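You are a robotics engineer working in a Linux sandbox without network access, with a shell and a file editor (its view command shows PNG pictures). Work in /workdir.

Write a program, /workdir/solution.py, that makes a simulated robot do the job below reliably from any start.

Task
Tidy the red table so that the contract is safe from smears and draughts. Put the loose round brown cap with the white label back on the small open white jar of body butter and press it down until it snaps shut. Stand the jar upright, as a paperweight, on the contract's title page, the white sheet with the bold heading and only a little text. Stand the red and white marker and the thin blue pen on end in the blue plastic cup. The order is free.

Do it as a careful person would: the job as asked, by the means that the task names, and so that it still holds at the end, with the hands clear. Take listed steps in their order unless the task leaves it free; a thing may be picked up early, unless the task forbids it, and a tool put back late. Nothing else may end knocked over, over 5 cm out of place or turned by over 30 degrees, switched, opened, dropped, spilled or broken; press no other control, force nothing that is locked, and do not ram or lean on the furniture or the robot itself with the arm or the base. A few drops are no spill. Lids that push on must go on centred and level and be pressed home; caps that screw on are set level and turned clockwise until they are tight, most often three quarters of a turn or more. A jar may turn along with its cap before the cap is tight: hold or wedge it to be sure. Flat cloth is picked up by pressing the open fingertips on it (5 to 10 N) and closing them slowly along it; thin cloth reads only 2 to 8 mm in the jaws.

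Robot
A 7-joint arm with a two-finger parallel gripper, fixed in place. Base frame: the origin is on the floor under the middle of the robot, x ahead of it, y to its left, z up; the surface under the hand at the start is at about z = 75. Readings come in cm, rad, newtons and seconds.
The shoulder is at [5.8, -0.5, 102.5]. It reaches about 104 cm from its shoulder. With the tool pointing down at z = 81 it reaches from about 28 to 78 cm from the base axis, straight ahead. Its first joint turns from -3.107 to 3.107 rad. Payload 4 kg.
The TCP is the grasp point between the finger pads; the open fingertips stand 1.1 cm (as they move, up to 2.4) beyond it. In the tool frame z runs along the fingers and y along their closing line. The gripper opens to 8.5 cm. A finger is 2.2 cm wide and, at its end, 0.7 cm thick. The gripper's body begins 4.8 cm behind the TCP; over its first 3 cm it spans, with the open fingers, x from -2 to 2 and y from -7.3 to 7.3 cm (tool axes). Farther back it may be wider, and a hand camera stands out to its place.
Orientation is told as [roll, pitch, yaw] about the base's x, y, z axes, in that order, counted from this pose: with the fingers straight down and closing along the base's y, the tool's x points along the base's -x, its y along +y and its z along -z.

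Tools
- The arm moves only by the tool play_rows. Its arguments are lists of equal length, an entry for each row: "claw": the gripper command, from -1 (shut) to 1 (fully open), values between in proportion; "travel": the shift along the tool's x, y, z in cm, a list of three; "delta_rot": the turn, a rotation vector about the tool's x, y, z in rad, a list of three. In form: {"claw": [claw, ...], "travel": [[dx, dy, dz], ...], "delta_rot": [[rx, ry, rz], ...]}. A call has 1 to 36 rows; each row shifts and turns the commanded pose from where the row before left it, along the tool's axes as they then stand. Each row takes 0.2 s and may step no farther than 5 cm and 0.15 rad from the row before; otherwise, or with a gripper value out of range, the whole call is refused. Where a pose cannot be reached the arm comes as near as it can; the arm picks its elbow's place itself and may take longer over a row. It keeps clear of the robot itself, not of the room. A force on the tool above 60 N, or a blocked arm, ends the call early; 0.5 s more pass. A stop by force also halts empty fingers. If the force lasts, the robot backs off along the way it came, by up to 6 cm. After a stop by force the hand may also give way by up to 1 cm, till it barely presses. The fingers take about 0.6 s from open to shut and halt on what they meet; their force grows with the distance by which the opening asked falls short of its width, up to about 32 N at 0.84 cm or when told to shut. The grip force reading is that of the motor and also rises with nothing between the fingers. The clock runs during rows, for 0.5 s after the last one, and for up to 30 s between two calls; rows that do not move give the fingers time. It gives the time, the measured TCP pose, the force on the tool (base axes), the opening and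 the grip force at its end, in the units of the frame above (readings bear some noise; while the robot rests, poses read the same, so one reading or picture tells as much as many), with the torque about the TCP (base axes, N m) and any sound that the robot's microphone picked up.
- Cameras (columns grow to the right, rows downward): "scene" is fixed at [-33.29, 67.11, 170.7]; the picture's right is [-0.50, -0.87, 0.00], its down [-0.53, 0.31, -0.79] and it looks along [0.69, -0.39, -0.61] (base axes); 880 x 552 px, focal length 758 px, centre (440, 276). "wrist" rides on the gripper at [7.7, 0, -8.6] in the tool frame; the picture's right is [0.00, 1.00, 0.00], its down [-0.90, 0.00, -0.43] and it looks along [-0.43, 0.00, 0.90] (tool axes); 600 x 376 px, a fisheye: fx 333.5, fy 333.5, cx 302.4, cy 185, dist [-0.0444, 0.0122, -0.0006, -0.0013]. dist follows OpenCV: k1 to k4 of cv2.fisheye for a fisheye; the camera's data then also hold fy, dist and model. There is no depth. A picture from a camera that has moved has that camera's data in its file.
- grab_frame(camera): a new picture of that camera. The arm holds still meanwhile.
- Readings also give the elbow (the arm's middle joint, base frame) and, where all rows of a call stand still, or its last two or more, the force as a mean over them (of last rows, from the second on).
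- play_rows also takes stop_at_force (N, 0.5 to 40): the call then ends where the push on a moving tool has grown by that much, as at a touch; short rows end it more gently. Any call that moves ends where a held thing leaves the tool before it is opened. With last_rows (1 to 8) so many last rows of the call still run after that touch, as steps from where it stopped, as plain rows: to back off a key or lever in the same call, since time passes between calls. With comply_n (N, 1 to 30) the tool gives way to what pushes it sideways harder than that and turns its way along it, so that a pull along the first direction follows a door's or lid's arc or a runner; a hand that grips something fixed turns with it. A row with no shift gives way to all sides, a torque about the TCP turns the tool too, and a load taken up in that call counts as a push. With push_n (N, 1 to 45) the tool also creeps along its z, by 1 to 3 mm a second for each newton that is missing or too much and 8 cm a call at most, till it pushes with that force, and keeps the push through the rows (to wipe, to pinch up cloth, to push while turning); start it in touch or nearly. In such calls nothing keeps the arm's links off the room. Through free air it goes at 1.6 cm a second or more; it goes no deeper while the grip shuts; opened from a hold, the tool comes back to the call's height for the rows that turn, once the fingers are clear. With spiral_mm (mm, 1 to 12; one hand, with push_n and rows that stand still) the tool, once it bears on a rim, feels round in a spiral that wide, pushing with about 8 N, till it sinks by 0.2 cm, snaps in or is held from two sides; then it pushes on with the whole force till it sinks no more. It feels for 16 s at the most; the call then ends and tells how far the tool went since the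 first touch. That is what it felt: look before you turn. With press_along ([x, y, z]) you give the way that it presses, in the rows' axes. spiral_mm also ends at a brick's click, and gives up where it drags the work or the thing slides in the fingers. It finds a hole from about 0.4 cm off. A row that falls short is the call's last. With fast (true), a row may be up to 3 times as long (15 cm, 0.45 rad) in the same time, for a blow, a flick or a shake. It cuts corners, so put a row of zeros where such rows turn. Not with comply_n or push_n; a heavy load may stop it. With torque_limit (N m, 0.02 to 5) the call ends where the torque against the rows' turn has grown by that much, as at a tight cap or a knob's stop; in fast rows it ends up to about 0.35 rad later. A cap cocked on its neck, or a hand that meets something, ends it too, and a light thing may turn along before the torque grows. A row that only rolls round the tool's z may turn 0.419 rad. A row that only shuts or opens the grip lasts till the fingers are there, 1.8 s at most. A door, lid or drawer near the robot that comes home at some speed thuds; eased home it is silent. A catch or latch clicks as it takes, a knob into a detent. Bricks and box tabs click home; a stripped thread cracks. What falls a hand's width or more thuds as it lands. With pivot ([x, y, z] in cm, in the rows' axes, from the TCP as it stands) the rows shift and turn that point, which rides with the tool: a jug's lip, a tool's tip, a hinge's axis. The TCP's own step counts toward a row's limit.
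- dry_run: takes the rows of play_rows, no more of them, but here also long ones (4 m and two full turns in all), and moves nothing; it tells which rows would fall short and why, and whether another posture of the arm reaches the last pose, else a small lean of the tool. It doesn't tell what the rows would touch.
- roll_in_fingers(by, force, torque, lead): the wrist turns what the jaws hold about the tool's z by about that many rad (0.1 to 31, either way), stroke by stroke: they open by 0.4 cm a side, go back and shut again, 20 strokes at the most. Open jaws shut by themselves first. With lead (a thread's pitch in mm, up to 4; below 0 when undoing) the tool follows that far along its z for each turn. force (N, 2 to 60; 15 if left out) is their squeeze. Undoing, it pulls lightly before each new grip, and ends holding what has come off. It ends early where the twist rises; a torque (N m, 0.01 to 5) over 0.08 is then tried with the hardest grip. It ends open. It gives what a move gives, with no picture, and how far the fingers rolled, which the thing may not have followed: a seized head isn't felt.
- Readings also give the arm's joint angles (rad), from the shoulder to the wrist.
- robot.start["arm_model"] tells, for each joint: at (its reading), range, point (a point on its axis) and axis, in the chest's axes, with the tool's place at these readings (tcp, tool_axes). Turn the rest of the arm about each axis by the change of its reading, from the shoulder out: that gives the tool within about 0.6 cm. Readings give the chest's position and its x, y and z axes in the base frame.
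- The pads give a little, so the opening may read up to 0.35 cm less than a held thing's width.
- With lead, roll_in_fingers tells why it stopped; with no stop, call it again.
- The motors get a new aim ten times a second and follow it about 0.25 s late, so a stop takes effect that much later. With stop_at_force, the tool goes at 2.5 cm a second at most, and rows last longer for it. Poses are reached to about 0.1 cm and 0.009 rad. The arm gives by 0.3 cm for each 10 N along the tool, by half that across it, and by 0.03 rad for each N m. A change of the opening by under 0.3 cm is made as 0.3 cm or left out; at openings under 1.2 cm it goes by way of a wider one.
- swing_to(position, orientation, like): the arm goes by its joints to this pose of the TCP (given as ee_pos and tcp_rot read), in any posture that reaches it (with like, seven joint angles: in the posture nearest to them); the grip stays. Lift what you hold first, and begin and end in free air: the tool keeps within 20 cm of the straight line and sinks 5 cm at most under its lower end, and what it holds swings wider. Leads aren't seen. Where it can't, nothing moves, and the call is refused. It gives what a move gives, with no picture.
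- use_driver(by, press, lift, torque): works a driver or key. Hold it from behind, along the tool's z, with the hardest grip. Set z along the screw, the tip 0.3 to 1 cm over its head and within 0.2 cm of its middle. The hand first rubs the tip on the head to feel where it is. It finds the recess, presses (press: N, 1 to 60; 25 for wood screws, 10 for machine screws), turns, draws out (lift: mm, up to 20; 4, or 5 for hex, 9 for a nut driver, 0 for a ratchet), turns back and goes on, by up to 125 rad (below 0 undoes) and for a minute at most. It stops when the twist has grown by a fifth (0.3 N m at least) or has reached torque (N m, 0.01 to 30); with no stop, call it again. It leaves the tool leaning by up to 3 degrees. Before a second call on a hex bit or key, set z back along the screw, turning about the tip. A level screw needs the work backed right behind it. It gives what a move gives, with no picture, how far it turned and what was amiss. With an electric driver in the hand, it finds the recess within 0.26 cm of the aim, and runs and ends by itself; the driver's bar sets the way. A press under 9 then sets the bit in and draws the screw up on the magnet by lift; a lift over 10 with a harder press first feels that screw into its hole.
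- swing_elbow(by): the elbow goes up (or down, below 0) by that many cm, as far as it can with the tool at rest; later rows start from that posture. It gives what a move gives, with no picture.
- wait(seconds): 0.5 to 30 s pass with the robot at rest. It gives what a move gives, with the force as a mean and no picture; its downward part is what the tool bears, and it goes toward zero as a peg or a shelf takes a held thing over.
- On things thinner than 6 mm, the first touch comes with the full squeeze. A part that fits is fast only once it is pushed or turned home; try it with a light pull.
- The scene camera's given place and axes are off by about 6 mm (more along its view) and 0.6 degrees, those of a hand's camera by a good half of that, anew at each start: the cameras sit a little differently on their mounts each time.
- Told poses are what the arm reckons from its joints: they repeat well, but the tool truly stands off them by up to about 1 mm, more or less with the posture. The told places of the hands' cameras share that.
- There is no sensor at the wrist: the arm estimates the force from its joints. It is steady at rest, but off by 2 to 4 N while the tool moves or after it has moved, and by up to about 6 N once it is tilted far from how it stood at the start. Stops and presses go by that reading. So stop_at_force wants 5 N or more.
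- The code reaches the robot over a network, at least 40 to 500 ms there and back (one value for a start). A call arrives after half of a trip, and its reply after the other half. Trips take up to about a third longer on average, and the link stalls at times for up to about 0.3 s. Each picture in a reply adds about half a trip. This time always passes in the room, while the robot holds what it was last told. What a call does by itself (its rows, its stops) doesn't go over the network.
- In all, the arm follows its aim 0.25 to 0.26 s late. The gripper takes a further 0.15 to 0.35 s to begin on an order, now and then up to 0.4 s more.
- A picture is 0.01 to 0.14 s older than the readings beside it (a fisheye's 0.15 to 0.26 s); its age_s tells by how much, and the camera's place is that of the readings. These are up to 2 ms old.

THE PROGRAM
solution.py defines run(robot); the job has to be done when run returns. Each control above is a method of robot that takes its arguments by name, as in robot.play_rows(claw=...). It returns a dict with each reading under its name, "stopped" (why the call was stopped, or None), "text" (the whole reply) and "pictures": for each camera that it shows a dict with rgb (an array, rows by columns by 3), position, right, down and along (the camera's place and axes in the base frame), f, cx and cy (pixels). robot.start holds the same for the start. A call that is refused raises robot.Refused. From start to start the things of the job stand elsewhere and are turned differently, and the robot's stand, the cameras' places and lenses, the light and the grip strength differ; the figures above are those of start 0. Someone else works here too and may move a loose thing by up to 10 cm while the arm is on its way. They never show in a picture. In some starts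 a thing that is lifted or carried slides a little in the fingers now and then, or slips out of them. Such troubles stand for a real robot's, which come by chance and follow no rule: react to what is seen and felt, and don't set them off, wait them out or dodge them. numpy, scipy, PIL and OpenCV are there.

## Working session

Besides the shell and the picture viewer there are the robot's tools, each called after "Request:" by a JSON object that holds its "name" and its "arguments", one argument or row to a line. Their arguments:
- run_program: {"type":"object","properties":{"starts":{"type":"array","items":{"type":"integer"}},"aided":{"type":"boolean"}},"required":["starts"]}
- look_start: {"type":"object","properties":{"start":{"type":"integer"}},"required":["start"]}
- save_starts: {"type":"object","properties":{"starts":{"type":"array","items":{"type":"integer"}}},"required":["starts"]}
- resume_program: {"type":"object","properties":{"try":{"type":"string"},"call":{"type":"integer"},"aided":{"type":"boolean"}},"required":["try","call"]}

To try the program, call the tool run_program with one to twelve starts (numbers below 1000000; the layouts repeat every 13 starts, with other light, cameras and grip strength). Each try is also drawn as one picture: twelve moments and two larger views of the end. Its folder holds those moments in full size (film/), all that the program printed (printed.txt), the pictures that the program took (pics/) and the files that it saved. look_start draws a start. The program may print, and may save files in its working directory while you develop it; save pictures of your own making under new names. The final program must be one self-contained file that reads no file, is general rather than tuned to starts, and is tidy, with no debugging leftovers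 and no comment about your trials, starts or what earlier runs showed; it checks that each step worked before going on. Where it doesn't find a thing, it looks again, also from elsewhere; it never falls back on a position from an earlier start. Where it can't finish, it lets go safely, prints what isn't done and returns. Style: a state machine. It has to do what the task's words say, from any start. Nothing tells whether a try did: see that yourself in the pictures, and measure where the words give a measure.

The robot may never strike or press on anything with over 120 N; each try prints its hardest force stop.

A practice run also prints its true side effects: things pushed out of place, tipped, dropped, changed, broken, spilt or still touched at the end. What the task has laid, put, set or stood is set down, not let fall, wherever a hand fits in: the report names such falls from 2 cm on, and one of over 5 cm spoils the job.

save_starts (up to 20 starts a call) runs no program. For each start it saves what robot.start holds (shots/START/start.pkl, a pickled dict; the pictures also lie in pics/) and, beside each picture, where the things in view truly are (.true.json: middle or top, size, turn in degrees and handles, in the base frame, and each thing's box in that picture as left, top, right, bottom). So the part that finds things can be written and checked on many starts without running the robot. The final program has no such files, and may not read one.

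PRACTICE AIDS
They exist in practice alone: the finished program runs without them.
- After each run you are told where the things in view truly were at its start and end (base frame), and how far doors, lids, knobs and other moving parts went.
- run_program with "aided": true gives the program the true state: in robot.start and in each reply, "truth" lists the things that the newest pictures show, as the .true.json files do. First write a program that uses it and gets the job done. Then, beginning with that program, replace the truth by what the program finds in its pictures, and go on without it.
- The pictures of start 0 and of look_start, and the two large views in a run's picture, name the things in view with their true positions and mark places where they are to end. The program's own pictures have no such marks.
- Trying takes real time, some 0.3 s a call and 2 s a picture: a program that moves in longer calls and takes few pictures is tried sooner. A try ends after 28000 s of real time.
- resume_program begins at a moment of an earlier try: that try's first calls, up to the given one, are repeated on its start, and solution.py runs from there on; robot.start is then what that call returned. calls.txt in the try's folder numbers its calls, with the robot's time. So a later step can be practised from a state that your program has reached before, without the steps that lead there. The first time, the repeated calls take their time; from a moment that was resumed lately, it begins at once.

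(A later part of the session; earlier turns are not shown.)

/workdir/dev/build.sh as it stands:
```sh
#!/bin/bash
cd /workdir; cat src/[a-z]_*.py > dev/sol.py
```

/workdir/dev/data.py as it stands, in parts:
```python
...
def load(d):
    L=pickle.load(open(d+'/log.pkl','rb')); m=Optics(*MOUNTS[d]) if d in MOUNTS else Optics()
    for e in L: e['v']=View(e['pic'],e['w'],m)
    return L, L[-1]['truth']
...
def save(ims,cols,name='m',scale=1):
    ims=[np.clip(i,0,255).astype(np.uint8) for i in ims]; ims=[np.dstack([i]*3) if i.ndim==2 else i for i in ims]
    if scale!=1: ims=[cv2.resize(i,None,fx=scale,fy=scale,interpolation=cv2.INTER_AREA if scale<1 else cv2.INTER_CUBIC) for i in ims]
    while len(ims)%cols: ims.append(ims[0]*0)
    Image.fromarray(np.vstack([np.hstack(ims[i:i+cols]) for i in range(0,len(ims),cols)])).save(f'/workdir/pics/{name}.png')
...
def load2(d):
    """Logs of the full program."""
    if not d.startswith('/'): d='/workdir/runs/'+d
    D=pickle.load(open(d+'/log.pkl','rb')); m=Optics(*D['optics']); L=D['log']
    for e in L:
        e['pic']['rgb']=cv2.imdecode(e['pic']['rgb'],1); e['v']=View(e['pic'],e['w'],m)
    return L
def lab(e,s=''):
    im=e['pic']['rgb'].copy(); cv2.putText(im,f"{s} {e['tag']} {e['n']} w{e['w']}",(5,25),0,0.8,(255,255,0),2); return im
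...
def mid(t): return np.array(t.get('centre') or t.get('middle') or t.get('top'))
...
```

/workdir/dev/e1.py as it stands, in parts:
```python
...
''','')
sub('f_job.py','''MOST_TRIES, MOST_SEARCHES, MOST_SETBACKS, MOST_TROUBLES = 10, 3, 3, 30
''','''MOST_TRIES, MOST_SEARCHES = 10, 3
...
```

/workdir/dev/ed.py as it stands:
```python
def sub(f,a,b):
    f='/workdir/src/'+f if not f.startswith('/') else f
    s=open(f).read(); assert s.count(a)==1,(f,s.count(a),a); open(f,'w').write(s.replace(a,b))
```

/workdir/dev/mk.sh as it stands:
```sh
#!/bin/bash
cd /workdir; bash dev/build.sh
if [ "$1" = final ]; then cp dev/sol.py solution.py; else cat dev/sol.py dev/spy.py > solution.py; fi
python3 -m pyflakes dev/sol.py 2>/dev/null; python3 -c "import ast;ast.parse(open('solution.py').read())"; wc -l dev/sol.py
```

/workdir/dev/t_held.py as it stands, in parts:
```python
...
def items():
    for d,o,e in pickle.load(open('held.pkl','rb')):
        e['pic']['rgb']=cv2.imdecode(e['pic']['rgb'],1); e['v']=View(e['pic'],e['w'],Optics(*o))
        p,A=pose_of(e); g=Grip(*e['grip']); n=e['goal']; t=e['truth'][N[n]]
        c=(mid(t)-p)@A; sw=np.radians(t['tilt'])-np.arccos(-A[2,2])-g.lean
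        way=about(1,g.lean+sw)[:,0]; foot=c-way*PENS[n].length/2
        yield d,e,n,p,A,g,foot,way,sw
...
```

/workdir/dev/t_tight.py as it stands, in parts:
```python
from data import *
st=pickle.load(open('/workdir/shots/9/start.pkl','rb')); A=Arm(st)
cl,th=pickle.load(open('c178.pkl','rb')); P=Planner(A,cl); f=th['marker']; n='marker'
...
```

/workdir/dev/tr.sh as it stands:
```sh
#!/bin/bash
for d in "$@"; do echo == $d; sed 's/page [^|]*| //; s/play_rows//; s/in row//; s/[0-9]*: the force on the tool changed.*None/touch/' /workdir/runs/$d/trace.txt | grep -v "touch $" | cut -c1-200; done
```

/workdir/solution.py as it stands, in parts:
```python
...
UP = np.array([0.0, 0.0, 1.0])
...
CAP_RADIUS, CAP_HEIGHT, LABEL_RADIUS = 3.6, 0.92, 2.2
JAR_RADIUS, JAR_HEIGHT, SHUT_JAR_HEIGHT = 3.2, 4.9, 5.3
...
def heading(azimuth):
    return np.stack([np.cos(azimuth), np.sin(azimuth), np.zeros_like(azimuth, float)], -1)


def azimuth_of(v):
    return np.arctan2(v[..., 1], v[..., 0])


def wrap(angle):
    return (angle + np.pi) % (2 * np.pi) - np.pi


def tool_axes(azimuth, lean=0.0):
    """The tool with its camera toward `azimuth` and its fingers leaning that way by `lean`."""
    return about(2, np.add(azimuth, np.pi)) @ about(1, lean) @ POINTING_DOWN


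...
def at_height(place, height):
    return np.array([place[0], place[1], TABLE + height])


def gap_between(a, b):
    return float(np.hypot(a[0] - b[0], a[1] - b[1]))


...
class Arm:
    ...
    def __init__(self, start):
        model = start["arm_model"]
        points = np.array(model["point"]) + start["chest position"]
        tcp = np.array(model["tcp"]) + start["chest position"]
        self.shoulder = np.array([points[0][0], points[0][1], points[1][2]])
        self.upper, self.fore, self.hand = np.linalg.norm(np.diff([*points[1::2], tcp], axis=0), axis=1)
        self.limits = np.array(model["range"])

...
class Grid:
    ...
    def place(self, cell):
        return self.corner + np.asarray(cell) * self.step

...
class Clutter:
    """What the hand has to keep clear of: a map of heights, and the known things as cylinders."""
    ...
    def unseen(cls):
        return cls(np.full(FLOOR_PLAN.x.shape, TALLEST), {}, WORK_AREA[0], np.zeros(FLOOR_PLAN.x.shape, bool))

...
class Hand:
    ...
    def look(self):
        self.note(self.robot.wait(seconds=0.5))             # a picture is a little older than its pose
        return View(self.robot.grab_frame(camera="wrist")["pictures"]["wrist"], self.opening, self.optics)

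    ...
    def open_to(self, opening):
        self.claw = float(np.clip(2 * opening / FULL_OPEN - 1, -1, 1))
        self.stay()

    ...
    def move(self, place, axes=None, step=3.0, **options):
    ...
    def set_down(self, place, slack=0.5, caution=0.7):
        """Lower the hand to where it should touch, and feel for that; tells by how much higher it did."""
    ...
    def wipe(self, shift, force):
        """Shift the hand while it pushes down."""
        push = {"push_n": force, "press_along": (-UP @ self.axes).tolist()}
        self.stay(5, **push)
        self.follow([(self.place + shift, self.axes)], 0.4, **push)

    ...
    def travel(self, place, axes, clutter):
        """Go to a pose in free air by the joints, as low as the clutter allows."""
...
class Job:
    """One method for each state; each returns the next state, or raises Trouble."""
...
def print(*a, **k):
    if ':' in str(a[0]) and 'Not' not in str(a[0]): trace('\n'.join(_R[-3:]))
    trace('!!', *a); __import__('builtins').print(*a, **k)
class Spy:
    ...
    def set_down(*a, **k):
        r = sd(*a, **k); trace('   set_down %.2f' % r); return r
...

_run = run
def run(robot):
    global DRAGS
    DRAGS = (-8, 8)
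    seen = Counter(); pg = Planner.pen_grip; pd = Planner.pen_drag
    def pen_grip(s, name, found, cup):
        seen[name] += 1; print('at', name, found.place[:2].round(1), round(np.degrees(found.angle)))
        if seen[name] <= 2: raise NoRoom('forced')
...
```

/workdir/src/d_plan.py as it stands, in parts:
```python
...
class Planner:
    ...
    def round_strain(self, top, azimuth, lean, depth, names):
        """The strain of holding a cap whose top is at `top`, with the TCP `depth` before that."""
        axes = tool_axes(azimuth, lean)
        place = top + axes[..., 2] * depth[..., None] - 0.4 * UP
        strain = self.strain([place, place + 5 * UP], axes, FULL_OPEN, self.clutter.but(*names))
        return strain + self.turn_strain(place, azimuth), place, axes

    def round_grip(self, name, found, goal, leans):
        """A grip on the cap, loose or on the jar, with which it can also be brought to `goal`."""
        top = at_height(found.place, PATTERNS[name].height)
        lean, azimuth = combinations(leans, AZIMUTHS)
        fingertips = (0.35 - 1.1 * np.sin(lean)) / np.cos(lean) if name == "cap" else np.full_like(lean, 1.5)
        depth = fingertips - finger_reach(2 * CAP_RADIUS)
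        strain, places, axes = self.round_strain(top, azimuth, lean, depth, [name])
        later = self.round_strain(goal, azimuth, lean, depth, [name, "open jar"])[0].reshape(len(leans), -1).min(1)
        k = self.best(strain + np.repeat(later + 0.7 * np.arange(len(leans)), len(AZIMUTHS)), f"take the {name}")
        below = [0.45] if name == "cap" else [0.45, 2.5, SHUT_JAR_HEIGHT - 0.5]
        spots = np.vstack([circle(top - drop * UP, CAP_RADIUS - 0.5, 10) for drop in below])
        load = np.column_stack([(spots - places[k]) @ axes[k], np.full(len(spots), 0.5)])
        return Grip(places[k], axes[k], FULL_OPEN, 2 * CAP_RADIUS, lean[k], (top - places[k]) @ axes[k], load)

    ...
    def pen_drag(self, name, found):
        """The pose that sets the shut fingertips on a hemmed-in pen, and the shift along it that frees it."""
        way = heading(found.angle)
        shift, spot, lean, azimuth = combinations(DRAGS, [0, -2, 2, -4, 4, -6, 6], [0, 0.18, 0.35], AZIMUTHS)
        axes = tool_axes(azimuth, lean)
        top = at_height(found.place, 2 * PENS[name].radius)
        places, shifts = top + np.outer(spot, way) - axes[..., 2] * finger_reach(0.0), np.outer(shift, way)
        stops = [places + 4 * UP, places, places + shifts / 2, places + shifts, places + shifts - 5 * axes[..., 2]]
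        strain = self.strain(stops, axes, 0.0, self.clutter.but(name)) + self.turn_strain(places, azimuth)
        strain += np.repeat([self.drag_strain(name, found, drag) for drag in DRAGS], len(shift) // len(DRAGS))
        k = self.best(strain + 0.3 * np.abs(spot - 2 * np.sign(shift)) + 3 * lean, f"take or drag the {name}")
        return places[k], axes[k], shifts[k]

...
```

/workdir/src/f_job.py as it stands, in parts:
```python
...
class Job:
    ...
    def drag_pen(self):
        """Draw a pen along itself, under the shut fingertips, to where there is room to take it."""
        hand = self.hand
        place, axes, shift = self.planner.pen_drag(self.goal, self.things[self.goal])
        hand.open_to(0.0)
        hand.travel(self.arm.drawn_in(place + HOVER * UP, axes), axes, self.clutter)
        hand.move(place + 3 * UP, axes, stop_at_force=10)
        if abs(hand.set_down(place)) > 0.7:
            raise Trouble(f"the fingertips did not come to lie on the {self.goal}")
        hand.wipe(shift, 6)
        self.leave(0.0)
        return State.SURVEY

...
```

```bash
cd /workdir; cat > dev/drag2.py <<'EOF'

def run(robot):
    np.set_printoptions(precision=2, suppress=True)
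    spy = Spy(robot); job = spy.job = Job(spy); hand = job.hand
    def pen():
        hand.look(); t = spy.truth['pen']; return at_height(t['centre'], 0), np.radians(t['yaw']), t['tilt']
    hand.travel(np.array([50, -8, 100.]), tool_axes(0, 0.3), Clutter.unseen()); hand.open_to(0.0)
    for i, (rel, force, spot, gap) in enumerate([(90, 6, 0, 0), (0, 6, 0, 0), (90, 12, 0, 0), (0, 12, 0, 0), (90, 3, 0, 0), (45, 3, 0, 0), (90, 6, 4.5, 0), (45, 6, 4.5, 0), (90, 6, -4, 0), (45, 10, 0, 0)]):
        p, a, tilt = pen(); way = heading(a); sg = 1 if (np.array([52, -6, 75]) - p) @ way > 0 else -1
        az = wrap(a + np.radians(rel)); az = wrap(az + np.pi) if abs(az) > np.pi / 2 else az
        axes = tool_axes(az, 0.0); place = at_height(p + way * spot, 0.84 + 2.4)
        hand.move(place + 8 * UP, axes); hand.move(place + 3 * UP, axes)
        try:
            h = hand.set_down(place); z0 = hand.place[2]
            hand.wipe(way * sg * 6, force); z1 = hand.place[2]
        except Trouble as e: print(e); h = z0 = z1 = 0
        hand.move(hand.place + 3 * UP); hand.move(np.array([47, -8, 96.]), tool_axes(0, 0.3))
        q, b, tilt2 = pen()
        print(rel, force, spot, sg, 'touch %.2f dz %.2f' % (h, z1 - z0), 'along %.1f across %.1f turn %.0f' % ((q - p) @ way * sg, np.cross(way, q - p)[2], np.degrees(wrap(b - a))), tilt, tilt2)
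EOF
bash dev/mk.sh; cat dev/drag2.py >> solution.py
```

```text
1551 dev/sol.py
```

Request:
{"name": "run_program", "arguments": {
  "starts": [0],
  "aided": true
}}

```text
start 0: the program ran to its end; ended at 240 s after 127 calls; force stops 0; side effects: none; picture: runs/036_start0/film.png
truly, at the start (base frame, cm): body butter jar middle [51.4, 16.7, 77.5], turned 169.0 degrees; title contract sheet middle [60.2, 53.5, 75.1], its own corners [[57.9, 35.5, 75.1], [76.4, 45.3, 75.1], [62.5, 71.5, 75.1], [44.0, 61.7, 75.0]], 100% lying open; marker pen middle [65.0, -2.8, 75.9], turned -74.0 degrees; cup blue top [67.1, 12.2, 75.9], turned -47.0 degrees; pen middle [55.5, -7.9, 75.4], turned 101.0 degrees; plain toilet roll middle [69.0, -31.0, 79.9], turned 0.0 degrees; plain toilet roll middle [70.0, -19.0, 79.9], turned -150.0 degrees; plain toilet roll middle [81.0, -32.0, 79.9], turned 70.0 degrees; jar cap middle [47.0, -1.0, 75.5], turned 0.0 degrees; plain toilet roll middle [82.0, -19.5, 79.9], turned -80.0 degrees; roll wrapper turntable middle [79.0, -54.0, 80.7], turned to 0.0 degrees (shut 0.0, open 360.0)
truly, at the end (base frame, cm): body butter jar middle [51.4, 16.7, 77.5], turned 169.0 degrees; title contract sheet middle [60.2, 53.5, 75.1], its own corners [[57.9, 35.5, 75.1], [76.4, 45.3, 75.1], [62.5, 71.5, 75.1], [44.0, 61.7, 75.0]], 100% lying open; marker pen middle [65.0, -2.8, 75.9], turned -74.0 degrees; cup blue top [67.1, 12.2, 75.9], turned -47.0 degrees; pen middle [58.8, -7.7, 75.4], turned 101.0 degrees; jar cap middle [47.0, -1.0, 75.5], turned 0.0 degrees; plain toilet roll middle [70.0, -19.0, 79.9], turned -150.0 degrees; plastic cup middle [67.1, 12.2, 78.8], turned -47.0 degrees; plain toilet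 roll middle [69.0, -31.0, 79.9], turned 0.0 degrees; plain toilet roll middle [82.0, -19.5, 79.9], turned -80.0 degrees; wrapped toilet roll middle [83.0, 5.0, 79.9], turned -15.0 degrees; plain toilet roll middle [81.0, -32.0, 79.9], turned 70.0 degrees
truly, parts that move: roll wrapper turntable turns from 0 (shut) to 360 (open) degrees: 0 at the start, 0 to 0 on the way, 0 at the end
90 6 0 1 touch -0.08 dz 0.00 along 3.0 across -0.1 turn 0 23 23
0 6 0 -1 touch -0.09 dz -0.05 along 0.5 across -0.2 turn -1 23 23
90 12 0 -1 touch -0.09 dz -0.02 along 3.4 across -0.3 turn 0 23 23
0 12 0 1 touch -0.08 dz -0.02 along 3.4 across -0.3 turn 0 23 23
90 3 0 -1 touch -0.08 dz -0.03 along 2.9 across -0.1 turn 1 23 23
45 3 0 1 touch -0.10 dz 0.02 along 0.7 across -0.0 turn 0 23 23
90 6 4.5 1 touch -0.05 dz -0.83 along 0.1 across 0.2 turn -1 23 23
45 6 4.5 1 touch -0.01 dz -0.86 along 0.1 across -1.7 turn 1 23 157
90 6 -4 1 touch -0.11 dz 0.01 along 2.9 across -0.3 turn 1 157 157
45 10 0 -1 touch -0.08 dz -0.02 along 3.9 across -0.4 turn -1 157 157
```

```bash
cd /workdir/dev; python3 - <<'EOF'
from ed import sub
sub('d_plan.py','[0, -2, 2, -4, 4, -6, 6], [0, 0.18, 0.35]','[0, 1.5, -2, -4, -5.5], [0, 0.18, 0.35]')
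sub('d_plan.py','"""The pose that sets the shut fingertips on a hemmed-in pen, and the shift along it that frees it."""','"""The pose that sets the shut fingertips on a hemmed-in pen\'s barrel, and the shift that frees it."""')
sub('f_job.py','hand.wipe(shift, 6)','hand.wipe(shift, 11)')
EOF
OMP_NUM_THREADS=1 python3 t_mc2.py | tail -3; cd ..; bash dev/mk.sh
```

```text
marker Counter({'ok': 188, 'drag': 18, 'fail': 2})
pen Counter({'ok': 194, 'drag': 13, 'fail': 1})
[(2, 'marker', [86.0, 12.0], 180), (2, 'marker', [87.0, 13.0], 98), (11, 'pen', [85.0, 20.0], 162)]
1551 dev/sol.py
```

Request:
{"name": "run_program", "arguments": {
  "starts": [178,184]
}}

```text
start 178: the program ran to its end; ended at 1636 s after 866 calls; force stops 0; side effects: none; picture: runs/037_start178/film.png
truly, at the start (base frame, cm): body butter jar middle [49.1, 13.5, 77.5], turned -35.0 degrees; title contract sheet middle [60.2, 53.5, 75.1], its own corners [[57.9, 35.5, 75.1], [76.4, 45.3, 75.1], [62.5, 71.5, 75.1], [44.0, 61.7, 75.0]], 100% lying open; marker pen middle [70.5, -1.3, 75.9], turned -110.0 degrees; cup blue top [67.7, 15.5, 75.9], turned -12.0 degrees; pen middle [60.0, -37.8, 75.4], turned -102.0 degrees; jar cap middle [47.0, -1.0, 75.5], turned 0.0 degrees; plastic cup middle [67.7, 15.5, 78.8], turned -12.0 degrees; plain toilet roll middle [70.0, -19.0, 79.9], turned -150.0 degrees; mirror middle [45.8, 36.8, 76.1], turned 22.0 degrees; wrapped toilet roll middle [83.0, 5.0, 79.9], turned -15.0 degrees
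truly, at the end (base frame, cm): body butter jar middle [60.9, 53.4, 77.5], turned -49.0 degrees; title contract sheet middle [60.2, 53.5, 75.1], its own corners [[57.9, 35.5, 75.1], [76.4, 45.3, 75.1], [62.5, 71.5, 75.1], [44.0, 61.7, 75.0]], 100% lying open; marker pen middle [70.0, 15.8, 82.7], turned 162.0 degrees; cup blue top [67.7, 15.6, 75.9], turned -13.0 degrees; pen middle [66.4, 18.3, 83.6], turned -52.0 degrees; plastic cup middle [67.7, 15.6, 78.8], turned -13.0 degrees; mirror middle [45.8, 36.8, 76.1], turned 22.0 degrees; wrapped toilet roll middle [83.0, 5.0, 79.9], turned -15.0 degrees; tissue strip middle [87.0, 31.5, 75.0], its own corners [[72.2, 26.1, 75.0], [102.2, 27.1, 75.0], [101.8, 36.9, 75.0], [71.8, 35.9, 75.0]], 100% lying open; jar cap middle [60.9, 53.4, 79.9], turned 100.0 degrees; wrapped toilet roll middle [95.0, 19.0, 79.9], turned -40.0 degrees; middle contract sheet middle [60.6, 53.7, 75.1], its own corners [[57.0, 35.9, 75.1], [76.2, 44.4, 75.1], [64.2, 71.5, 75.0], [45.0, 63.0, 75.0]], 100% lying open; last contract sheet middle [61.2, 54.0, 75.0], its own corners [[60.5, 35.8, 75.0], [78.1, 47.3, 75.0], [61.9, 72.2, 75.0], [44.3, 60.7, 75.0]], 100% lying open; wrapped toilet roll middle [95.0, 7.0, 79.9], turned -65.0 degrees
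truly, parts that move: roll wrapper turntable turns from 0 (shut) to 360 (open) degrees: 0 at the start, 0 to 0 on the way, 0 at the end; roll wrapper crank turns from 0 (shut) to 360 (open) degrees: 0 at the start, 0 to 0 on the way, 0 at the end
FIT_CAP: the thing slipped out of the fingers
TAKE_CAP: the cap was not seen between the fingers
TAKE_CAP: the cap was not seen between the fingers
FIT_CAP: the cap does not lie level in the fingers
TAKE_PEN: the thing slipped out of the fingers
end 866 1635.2 cpu 150

start 184: the program ran to its end; ended at 814 s after 471 calls; force stops 0; side effects: none; picture: runs/037_start184/film.png
truly, at the start (base frame, cm): body butter jar middle [58.8, 6.7, 77.5], turned -154.0 degrees; title contract sheet middle [65.2, 48.5, 75.1], its own corners [[62.9, 30.5, 75.1], [81.4, 40.3, 75.1], [67.5, 66.5, 75.1], [49.0, 56.7, 75.0]], 100% lying open; marker pen middle [75.6, -6.0, 75.9], turned -99.0 degrees; cup blue top [82.1, 17.4, 75.9], turned -6.0 degrees; pen middle [56.0, -41.5, 75.4], turned 37.0 degrees; mirror middle [50.8, 31.8, 76.1], turned 22.0 degrees
truly, at the end (base frame, cm): body butter jar middle [65.5, 48.2, 77.5], turned -109.0 degrees; title contract sheet middle [65.2, 48.5, 75.1], its own corners [[62.9, 30.5, 75.1], [81.4, 40.3, 75.1], [67.5, 66.5, 75.1], [49.0, 56.7, 75.0]], 100% lying open; marker pen middle [84.3, 18.1, 82.7], turned -152.0 degrees; cup blue top [82.1, 17.1, 75.9], turned -2.0 degrees; pen middle [83.0, 14.3, 83.6], turned 103.0 degrees; plastic cup middle [82.1, 17.1, 78.8], turned -2.0 degrees; tissue strip middle [92.0, 26.5, 75.0], its own corners [[77.2, 21.1, 75.0], [107.2, 22.1, 75.0], [106.8, 31.9, 75.0], [76.8, 30.9, 75.0]], 100% lying open; wrapped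 toilet roll middle [100.0, 14.0, 79.9], turned -40.0 degrees; jar cap middle [65.5, 48.2, 79.9], turned 45.0 degrees; wrapped toilet roll middle [88.0, 0.0, 79.9], turned -15.0 degrees; mirror middle [50.8, 31.8, 76.1], turned 22.0 degrees; middle contract sheet middle [65.6, 48.7, 75.1], its own corners [[62.0, 30.9, 75.1], [81.2, 39.4, 75.1], [69.2, 66.5, 75.0], [50.0, 58.0, 75.0]], 100% lying open; last contract sheet middle [66.2, 49.0, 75.0], its own corners [[65.5, 30.8, 75.0], [83.1, 42.3, 75.0], [66.9, 67.2, 75.0], [49.3, 55.7, 75.0]], 100% lying open; wrapped toilet roll middle [100.0, 2.0, 79.9], turned -65.0 degrees
truly, parts that move: roll wrapper turntable turns from 0 (shut) to 360 (open) degrees: 0 at the start, 0 to 0 on the way, 0 at the end; roll wrapper crank turns from 0 (shut) to 360 (open) degrees: 0 at the start, 0 to 0 on the way, 0 at the end
STAND_PEN: the thing slipped out of the fingers
STAND_PEN: the thing slipped out of the fingers
end 471 813.2 cpu 76
```

```bash
cd /workdir; bash dev/tr.sh 037_start178 | grep -v "set_down\|^      " | cut -c1-170 | sed 's/ | pen [^>]*->/ ->/'
```

```text
== 037_start178
stock 49 98.3 cup 1.17 [67.74 15.6 ] | open jar 1.01 [49.15 13.55] | cap 1.08 [47.12 -0.99] | marker 1.10 [70.75 -1.01] -> TAKE_CAP cap
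  grasp 59 cap w 7.21 g 29.9 z 76.74 lean 0.00 anchor [0.02 0.   0.82] az -0 tilt 0.00 
   call 61 130.3  [47.02, 10.13, 83.01] w 0.0 F [-2.1, -0.5, 4.9]  7: the held thing left the tool; the commande None 
!! FIT_CAP: the thing slipped out of the fingers
stock 99 186.8 cup 1.17 [67.77 15.57] | open jar 0.98 [49.38 13.87] | marker 1.11 [70.75 -1.08] -> SEARCH cap
stock 136 251.2 cup 1.16 [67.77 15.55] | open jar 1.05 [49.24 13.92] | cap 0.74 [49.79  9.09] | marker 1.13 [70.73 -1.29] -> TAKE_CAP cap
!! TAKE_CAP: the cap was not seen between the fingers
stock 204 380.0 cup 1.17 [67.74 15.55] | open jar 0.98 [49.45 14.01] | marker 1.10 [70.75 -1.01] -> SEARCH cap
stock 241 444.1 cup 1.17 [67.76 15.55] | open jar 1.05 [49.24 13.92] | cap 0.77 [49.72  9.07] | marker 1.13 [70.68 -1.31] -> TAKE_CAP cap
!! TAKE_CAP: the cap was not seen between the fingers
stock 309 567.8 cup 1.17 [67.73 15.57] | open jar 0.99 [49.38 13.94] | marker 1.11 [70.68 -1.08] -> SEARCH cap
stock 343 627.9 cup 1.17 [67.73 15.58] | open jar 1.05 [49.24 13.85] | marker 1.12 [70.73 -1.29] -> SEARCH cap
stock 380 693.6 cup 1.17 [67.77 15.55] | open jar 1.06 [49.24 13.85] | cap 0.76 [49.77  9.14] | marker 1.11 [70.75 -1.38] -> TAKE_CAP cap
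  grasp 400 cap w 7.04 g 29.7 z 76.70 lean 0.00 anchor [0.03 0.   0.78] az -75 tilt 0.00 
!! FIT_CAP: the cap does not lie level in the fingers
stock 451 831.6 cup 1.17 [67.75 15.57] | open jar 1.02 [49.45 13.85] | cap 1.12 [49.61  0.81] | marker 1.11 [70.75 -1.08] -> TAKE_CAP cap
  grasp 461 cap w 7.11 g 29.1 z 76.68 lean 0.00 anchor [-0.06  0.    0.76] az 45 tilt 0.00 
   call 472 884.2  [49.47, 13.86, 80.6] w 7.07 F [-3.4, 0.4, 19.7]  snap 
stock 511 946.0 shut jar 1.12 [49.52 13.62] | cup 1.17 [67.72 15.54] | marker 1.11 [70.75 -1.01] -> TAKE_JAR jar
  grasp 521 jar w 7.07 g 29.2 z 79.89 lean 0.35 anchor [ 0.05  0.   -0.42] az 60 tilt 0.00 
stock 564 1047.4 shut jar 1.11 [61.01 53.31] | cup 1.17 [67.79 15.6 ] | marker 1.12 [70.75 -1.01] -> TAKE_PEN marker
  grasp 580 marker w 1.67 g 29.9 z 77.80 lean 0.20 anchor [-8.92  0.    3.74] az 66 tilt 0.15 
   call 582 1090.2  [71.43, 1.38, 86.75] w 0.0 F [-0.3, -0.2, 0.7]  2: the held thing left the tool; the commande None 
!! TAKE_PEN: the thing slipped out of the fingers
stock 621 1148.8 shut jar 1.11 [61.01 53.31] | cup 1.17 [67.74 15.53] | marker 1.11 [72.55  2.08] -> TAKE_PEN marker
  grasp 634 marker w 1.67 g 29.6 z 77.57 lean 0.25 anchor [ 6.84 -0.   -0.01] az -117 tilt 0.00 MAKESHIFT
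stock 681 1263.4 shut jar 1.12 [60.99 53.31] | cup 1.17 [67.73 15.54] | marker 1.07 [68.88 -0.69] -> TAKE_PEN marker
  grasp 693 marker w 1.67 g 30.2 z 77.59 lean 0.30 anchor [-10.8   -0.     5.11] az 120 tilt 0.00 
   held 0.92 [0.17 0.   0.52]
   entry 0.89 [0.19 0.   0.56]
stock 743 1386.1 shut jar 1.12 [61.01 53.31] | cup 1.05 [67.85 15.67] | marker 0.98 lean 6 -> TAKE_PEN pen
  grasp 755 pen w 0.82 g 30.1 z 77.48 lean 0.00 anchor [ 7.03 -0.    2.08] az -103 tilt 0.00 MAKESHIFT
stock 801 1504.3 shut jar 1.12 [61.01 53.31] | cup 1.05 [67.87 15.7 ] | marker 0.98 lean 6 -> TAKE_PEN pen
  grasp 815 pen w 0.75 g 29.7 z 77.68 lean 0.30 anchor [-12.61   0.     6.27] az -117 tilt 0.00 
   held 0.88 [0.2  0.   0.59]
   entry 0.88 [0.2  0.   0.53]
stock 866 1635.2 shut jar 1.11 [61.01 53.38] | cup 1.05 [67.84 15.69] | marker 0.97 lean 6 -> FINISH pen
!! end 866 1635.2 cpu 150
```

```bash
cd /workdir/dev; python3 - <<'EOF'
from data import *
L=load2('037_start178')
sel=[e for e in L if e['tag'] in('take_cap','fit_cap')]
for e in sel: t=e['truth']['jar cap']; print(e['n'],e['tag'],round(e['pic']['position'][2]-75),mid(t),t.get('tilt'))
sel=[e for e in sel if e['pic']['position'][2]-75<24]
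save([lab(e) for e in sel[:12]],4,scale=0.5)
EOF
```

```text
Traceback (most recent call last):
  File "<stdin>", line 4, in <module>
KeyError: 'jar cap'
```

View /workdir/pics/m.png

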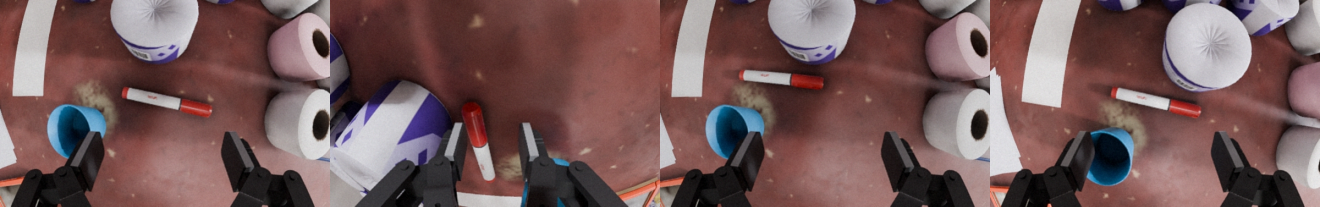

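```bash
cd /workdir/dev; python3 - <<'EOF'
from data import *
L=load2('037_start178')
sel=[e for e in L if e['tag'] in('take_cap','fit_cap') and 130<e['n']<410]
print([(e['n'],round(e['pic']['position'][2]-75)) for e in sel])
sel=[e for e in sel if e['n']<152 or e['n']>380]
def c(e):
    im=lab(e); return im[40:376,100:500]
save([c(e) for e in sel[:8]],4,scale=0.8)
EOF
sed -n 60,62p ../runs/037_start178/calls.txt
```

```text
[(139, 28), (144, 14), (149, 28), (154, 14), (159, 28), (164, 14), (244, 28), (249, 14), (254, 28), (259, 14), (264, 28), (269, 14), (383, 28), (388, 14), (393, 28), (398, 14), (405, 20)]
60 127.3 s play_rows
61 130.3 s play_rows
62 131.7 s play_rows
```

View /workdir/pics/m.png

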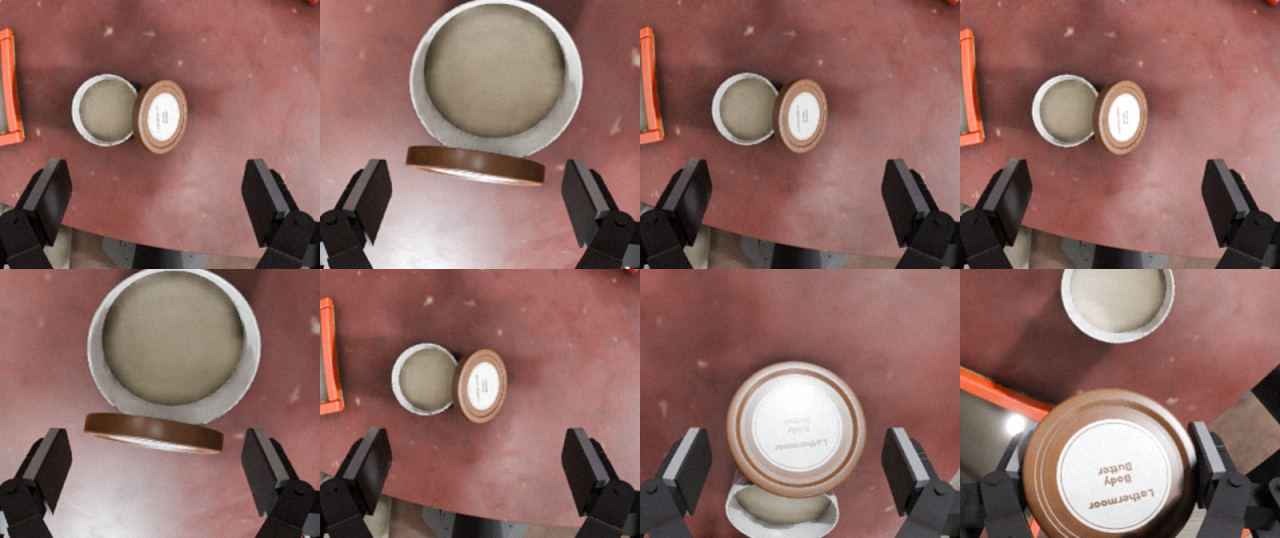

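```bash
cd /workdir/dev; python3 - <<'EOF'
from ed import sub
sub('d_plan.py','''        later = self.round_strain(goal,''','''        if name == "cap" and gap_between(top, goal) < CAP_RADIUS + JAR_RADIUS - 0.5:    # it leans on the jar
            strain += 4 * np.abs(wrap(azimuth - azimuth_of(top - goal)))
        later = self.round_strain(goal,''')
import pickle,numpy as np
st=pickle.load(open('/workdir/shots/9/start.pkl','rb'))
open('res.py','w').write('''
_run = run
def run(robot):
    robot.start.setdefault('arm_model', %r)
    Job.undone = lambda s, u=Job.undone: [g for g in u(s) if g == 'cap']
    _run(robot)
''' % ({k:np.asarray(v).tolist() if not isinstance(v,str) else v for k,v in st['arm_model'].items()},))
EOF
cd ..; sed -n 61,67p runs/037_start178/calls.txt; bash dev/mk.sh; cat dev/res.py >> solution.py
```

```text
61 130.3 s play_rows
62 131.7 s play_rows
63 133.6 s play_rows
64 135.4 s play_rows
65 137.2 s play_rows
66 139.4 s play_rows
67 142.5 s swing_to
1553 dev/sol.py
```

Request:
{"name": "resume_program", "arguments": {
  "try": "runs/037_start178",
  "call": 66
}}

```text
start 178: the program ran to its end; ended at 527 s after 205 calls; force stops 0; side effects: none; picture: runs/038_start178/film.png
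truly, at the start (base frame, cm): body butter jar middle [49.1, 13.5, 77.5], turned -35.0 degrees; title contract sheet middle [60.2, 53.5, 75.1], its own corners [[57.9, 35.5, 75.1], [76.4, 45.3, 75.1], [62.5, 71.5, 75.1], [44.0, 61.7, 75.0]], 100% lying open; marker pen middle [70.5, -1.3, 75.9], turned -110.0 degrees; cup blue top [67.7, 15.5, 75.9], turned -12.0 degrees; pen middle [60.0, -37.8, 75.4], turned -102.0 degrees; jar cap middle [47.0, -1.0, 75.5], turned 0.0 degrees; plastic cup middle [67.7, 15.5, 78.8], turned -12.0 degrees; plain toilet roll middle [70.0, -19.0, 79.9], turned -150.0 degrees; mirror middle [45.8, 36.8, 76.1], turned 22.0 degrees; wrapped toilet roll middle [83.0, 5.0, 79.9], turned -15.0 degrees
truly, at the end (base frame, cm): body butter jar middle [49.3, 13.8, 77.5], turned -35.0 degrees; title contract sheet middle [60.2, 53.5, 75.1], its own corners [[57.9, 35.5, 75.1], [76.4, 45.3, 75.1], [62.5, 71.5, 75.1], [44.0, 61.7, 75.0]], 100% lying open; marker pen middle [70.5, -1.3, 75.9], turned -110.0 degrees; cup blue top [67.7, 15.5, 75.9], turned -12.0 degrees; pen middle [60.0, -37.8, 75.4], turned -102.0 degrees; plastic cup middle [67.7, 15.5, 78.8], turned -12.0 degrees; jar cap middle [49.3, 13.8, 79.8], turned 11.0 degrees; mirror middle [45.8, 36.8, 76.1], turned 22.0 degrees; wrapped toilet roll middle [83.0, 5.0, 79.9], turned -15.0 degrees; tissue strip middle [87.0, 31.5, 75.0], its own corners [[72.2, 26.1, 75.0], [102.2, 27.1, 75.0], [101.8, 36.9, 75.0], [71.8, 35.9, 75.0]], 100% lying open; wrapped toilet roll middle [95.0, 19.0, 79.9], turned -40.0 degrees; middle contract sheet middle [60.6, 53.7, 75.1], its own corners [[57.0, 35.9, 75.1], [76.2, 44.4, 75.1], [64.2, 71.5, 75.0], [45.0, 63.0, 75.0]], 100% lying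 open; last contract sheet middle [61.2, 54.0, 75.0], its own corners [[60.5, 35.8, 75.0], [78.1, 47.3, 75.0], [61.9, 72.2, 75.0], [44.3, 60.7, 75.0]], 100% lying open; wrapped toilet roll middle [95.0, 7.0, 79.9], turned -65.0 degrees
truly, parts that move: roll wrapper turntable turns from 0 (shut) to 360 (open) degrees: 0 at the start, 0 to 0 on the way, 0 at the end; roll wrapper crank turns from 0 (shut) to 360 (open) degrees: 0 at the start, 0 to 0 on the way, 0 at the end
FIT_CAP: the cap does not lie level in the fingers
end 205 526.6 cpu 38
```

```bash
cd /workdir; sed -n 270,282p runs/034_start178/calls.txt | tr '\n' ';'; bash dev/mk.sh; sed "s/g == 'cap'/g == 'marker'/" dev/res.py >> solution.py
```

```text
270 504.2 s grab_frame;271 506.7 s swing_to;272 508.0 s wait;273 508.3 s grab_frame;274 519.3 s swing_to;275 520.6 s wait;276 521.0 s grab_frame;277 523.8 s play_rows;278 525.2 s play_rows;279 526.6 s play_rows;280 528.0 s play_rows;281 529.5 s play_rows;282 532.5 s swing_to;1553 dev/sol.py
```

Request:
{"name": "resume_program", "arguments": {
  "try": "runs/034_start178",
  "call": 279
}}

```text
start 178: the program ran to its end; ended at 1085 s after 290 calls; force stops 0; side effects: none; picture: runs/039_start178/film.png
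truly, at the start (base frame, cm): body butter jar middle [49.1, 13.5, 77.5], turned -35.0 degrees; title contract sheet middle [60.2, 53.5, 75.1], its own corners [[57.9, 35.5, 75.1], [76.4, 45.3, 75.1], [62.5, 71.5, 75.1], [44.0, 61.7, 75.0]], 100% lying open; marker pen middle [70.5, -1.3, 75.9], turned -110.0 degrees; cup blue top [67.7, 15.5, 75.9], turned -12.0 degrees; pen middle [60.0, -37.8, 75.4], turned -102.0 degrees; jar cap middle [47.0, -1.0, 75.5], turned 0.0 degrees; plastic cup middle [67.7, 15.5, 78.8], turned -12.0 degrees; plain toilet roll middle [70.0, -19.0, 79.9], turned -150.0 degrees; mirror middle [45.8, 36.8, 76.1], turned 22.0 degrees; wrapped toilet roll middle [83.0, 5.0, 79.9], turned -15.0 degrees
truly, at the end (base frame, cm): body butter jar middle [60.9, 54.0, 77.5], turned -50.0 degrees; title contract sheet middle [60.2, 53.5, 75.1], its own corners [[57.9, 35.5, 75.1], [76.4, 45.3, 75.1], [62.5, 71.5, 75.1], [44.0, 61.7, 75.0]], 100% lying open; marker pen middle [68.1, 17.9, 82.7], turned -102.0 degrees; cup blue top [67.7, 15.5, 75.9], turned -12.0 degrees; pen middle [60.0, -37.8, 75.4], turned -102.0 degrees; plastic cup middle [67.7, 15.5, 78.8], turned -12.0 degrees; mirror middle [45.8, 36.8, 76.1], turned 22.0 degrees; wrapped toilet roll middle [83.0, 5.0, 79.9], turned -15.0 degrees; tissue strip middle [87.0, 31.5, 75.0], its own corners [[72.2, 26.1, 75.0], [102.2, 27.1, 75.0], [101.8, 36.9, 75.0], [71.8, 35.9, 75.0]], 100% lying open; jar cap middle [60.9, 54.0, 79.9], turned 0.0 degrees; wrapped toilet roll middle [95.0, 19.0, 79.9], turned -40.0 degrees; middle contract sheet middle [60.6, 53.7, 75.1], its own corners [[57.0, 35.9, 75.1], [76.2, 44.4, 75.1], [64.2, 71.5, 75.0], [45.0, 63.0, 75.0]], 100% lying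 open; last contract sheet middle [61.2, 54.0, 75.0], its own corners [[60.5, 35.8, 75.0], [78.1, 47.3, 75.0], [61.9, 72.2, 75.0], [44.3, 60.7, 75.0]], 100% lying open; wrapped toilet roll middle [95.0, 7.0, 79.9], turned -65.0 degrees
truly, parts that move: roll wrapper turntable turns from 0 (shut) to 360 (open) degrees: 0 at the start, 0 to 0 on the way, 0 at the end
STAND_PEN: the thing slipped out of the fingers
end 290 1084.3 cpu 49
```

```bash
cd /workdir; bash dev/tr.sh 039_start178 | grep "stock\|grasp\|!!" | sed 's/shut jar[^|]*|//; s/| pen [^>]*->/->/' | cut -c1-130; bash dev/mk.sh final; cp solution.py dev/final_v4.py; awk 'length>120' solution.py | wc -l
```

```text
stock 48 619.7  cup 1.17 [67.74 15.59] | marker 1.06 [75.55 10.32] -> TAKE_PEN marker
stock 98 711.4  cup 1.17 [67.74 15.57] | marker 1.04 [76.84 14.98] -> TAKE_PEN marker
  grasp 114 marker w 1.67 g 30.1 z 78.07 lean 0.25 anchor [-11.22   0.     5.19] az 81 tilt 0.30 MAKESHIFT
stock 162 834.2  cup 1.17 [67.73 15.57] | marker 1.03 [67.52  1.92] -> TAKE_PEN marker
  grasp 184 marker w 1.67 g 30.6 z 77.55 lean 0.20 anchor [-10.21   0.     3.76] az 145 tilt 0.00 
!! STAND_PEN: the thing slipped out of the fingers
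stock 227 965.6  cup 1.17 [67.75 15.55] | marker 0.95 [51.25 15.05] -> TAKE_PEN marker
  grasp 240 marker w 1.67 g 29.9 z 77.60 lean 0.30 anchor [-10.88  -0.     5.17] az 24 tilt 0.00 
stock 290 1084.3  cup 1.10 [67.72 15.64] | marker 0.89 lean 2 -> FINISH marker
!! end 290 1084.3 cpu 49
1553 dev/sol.py
0
```

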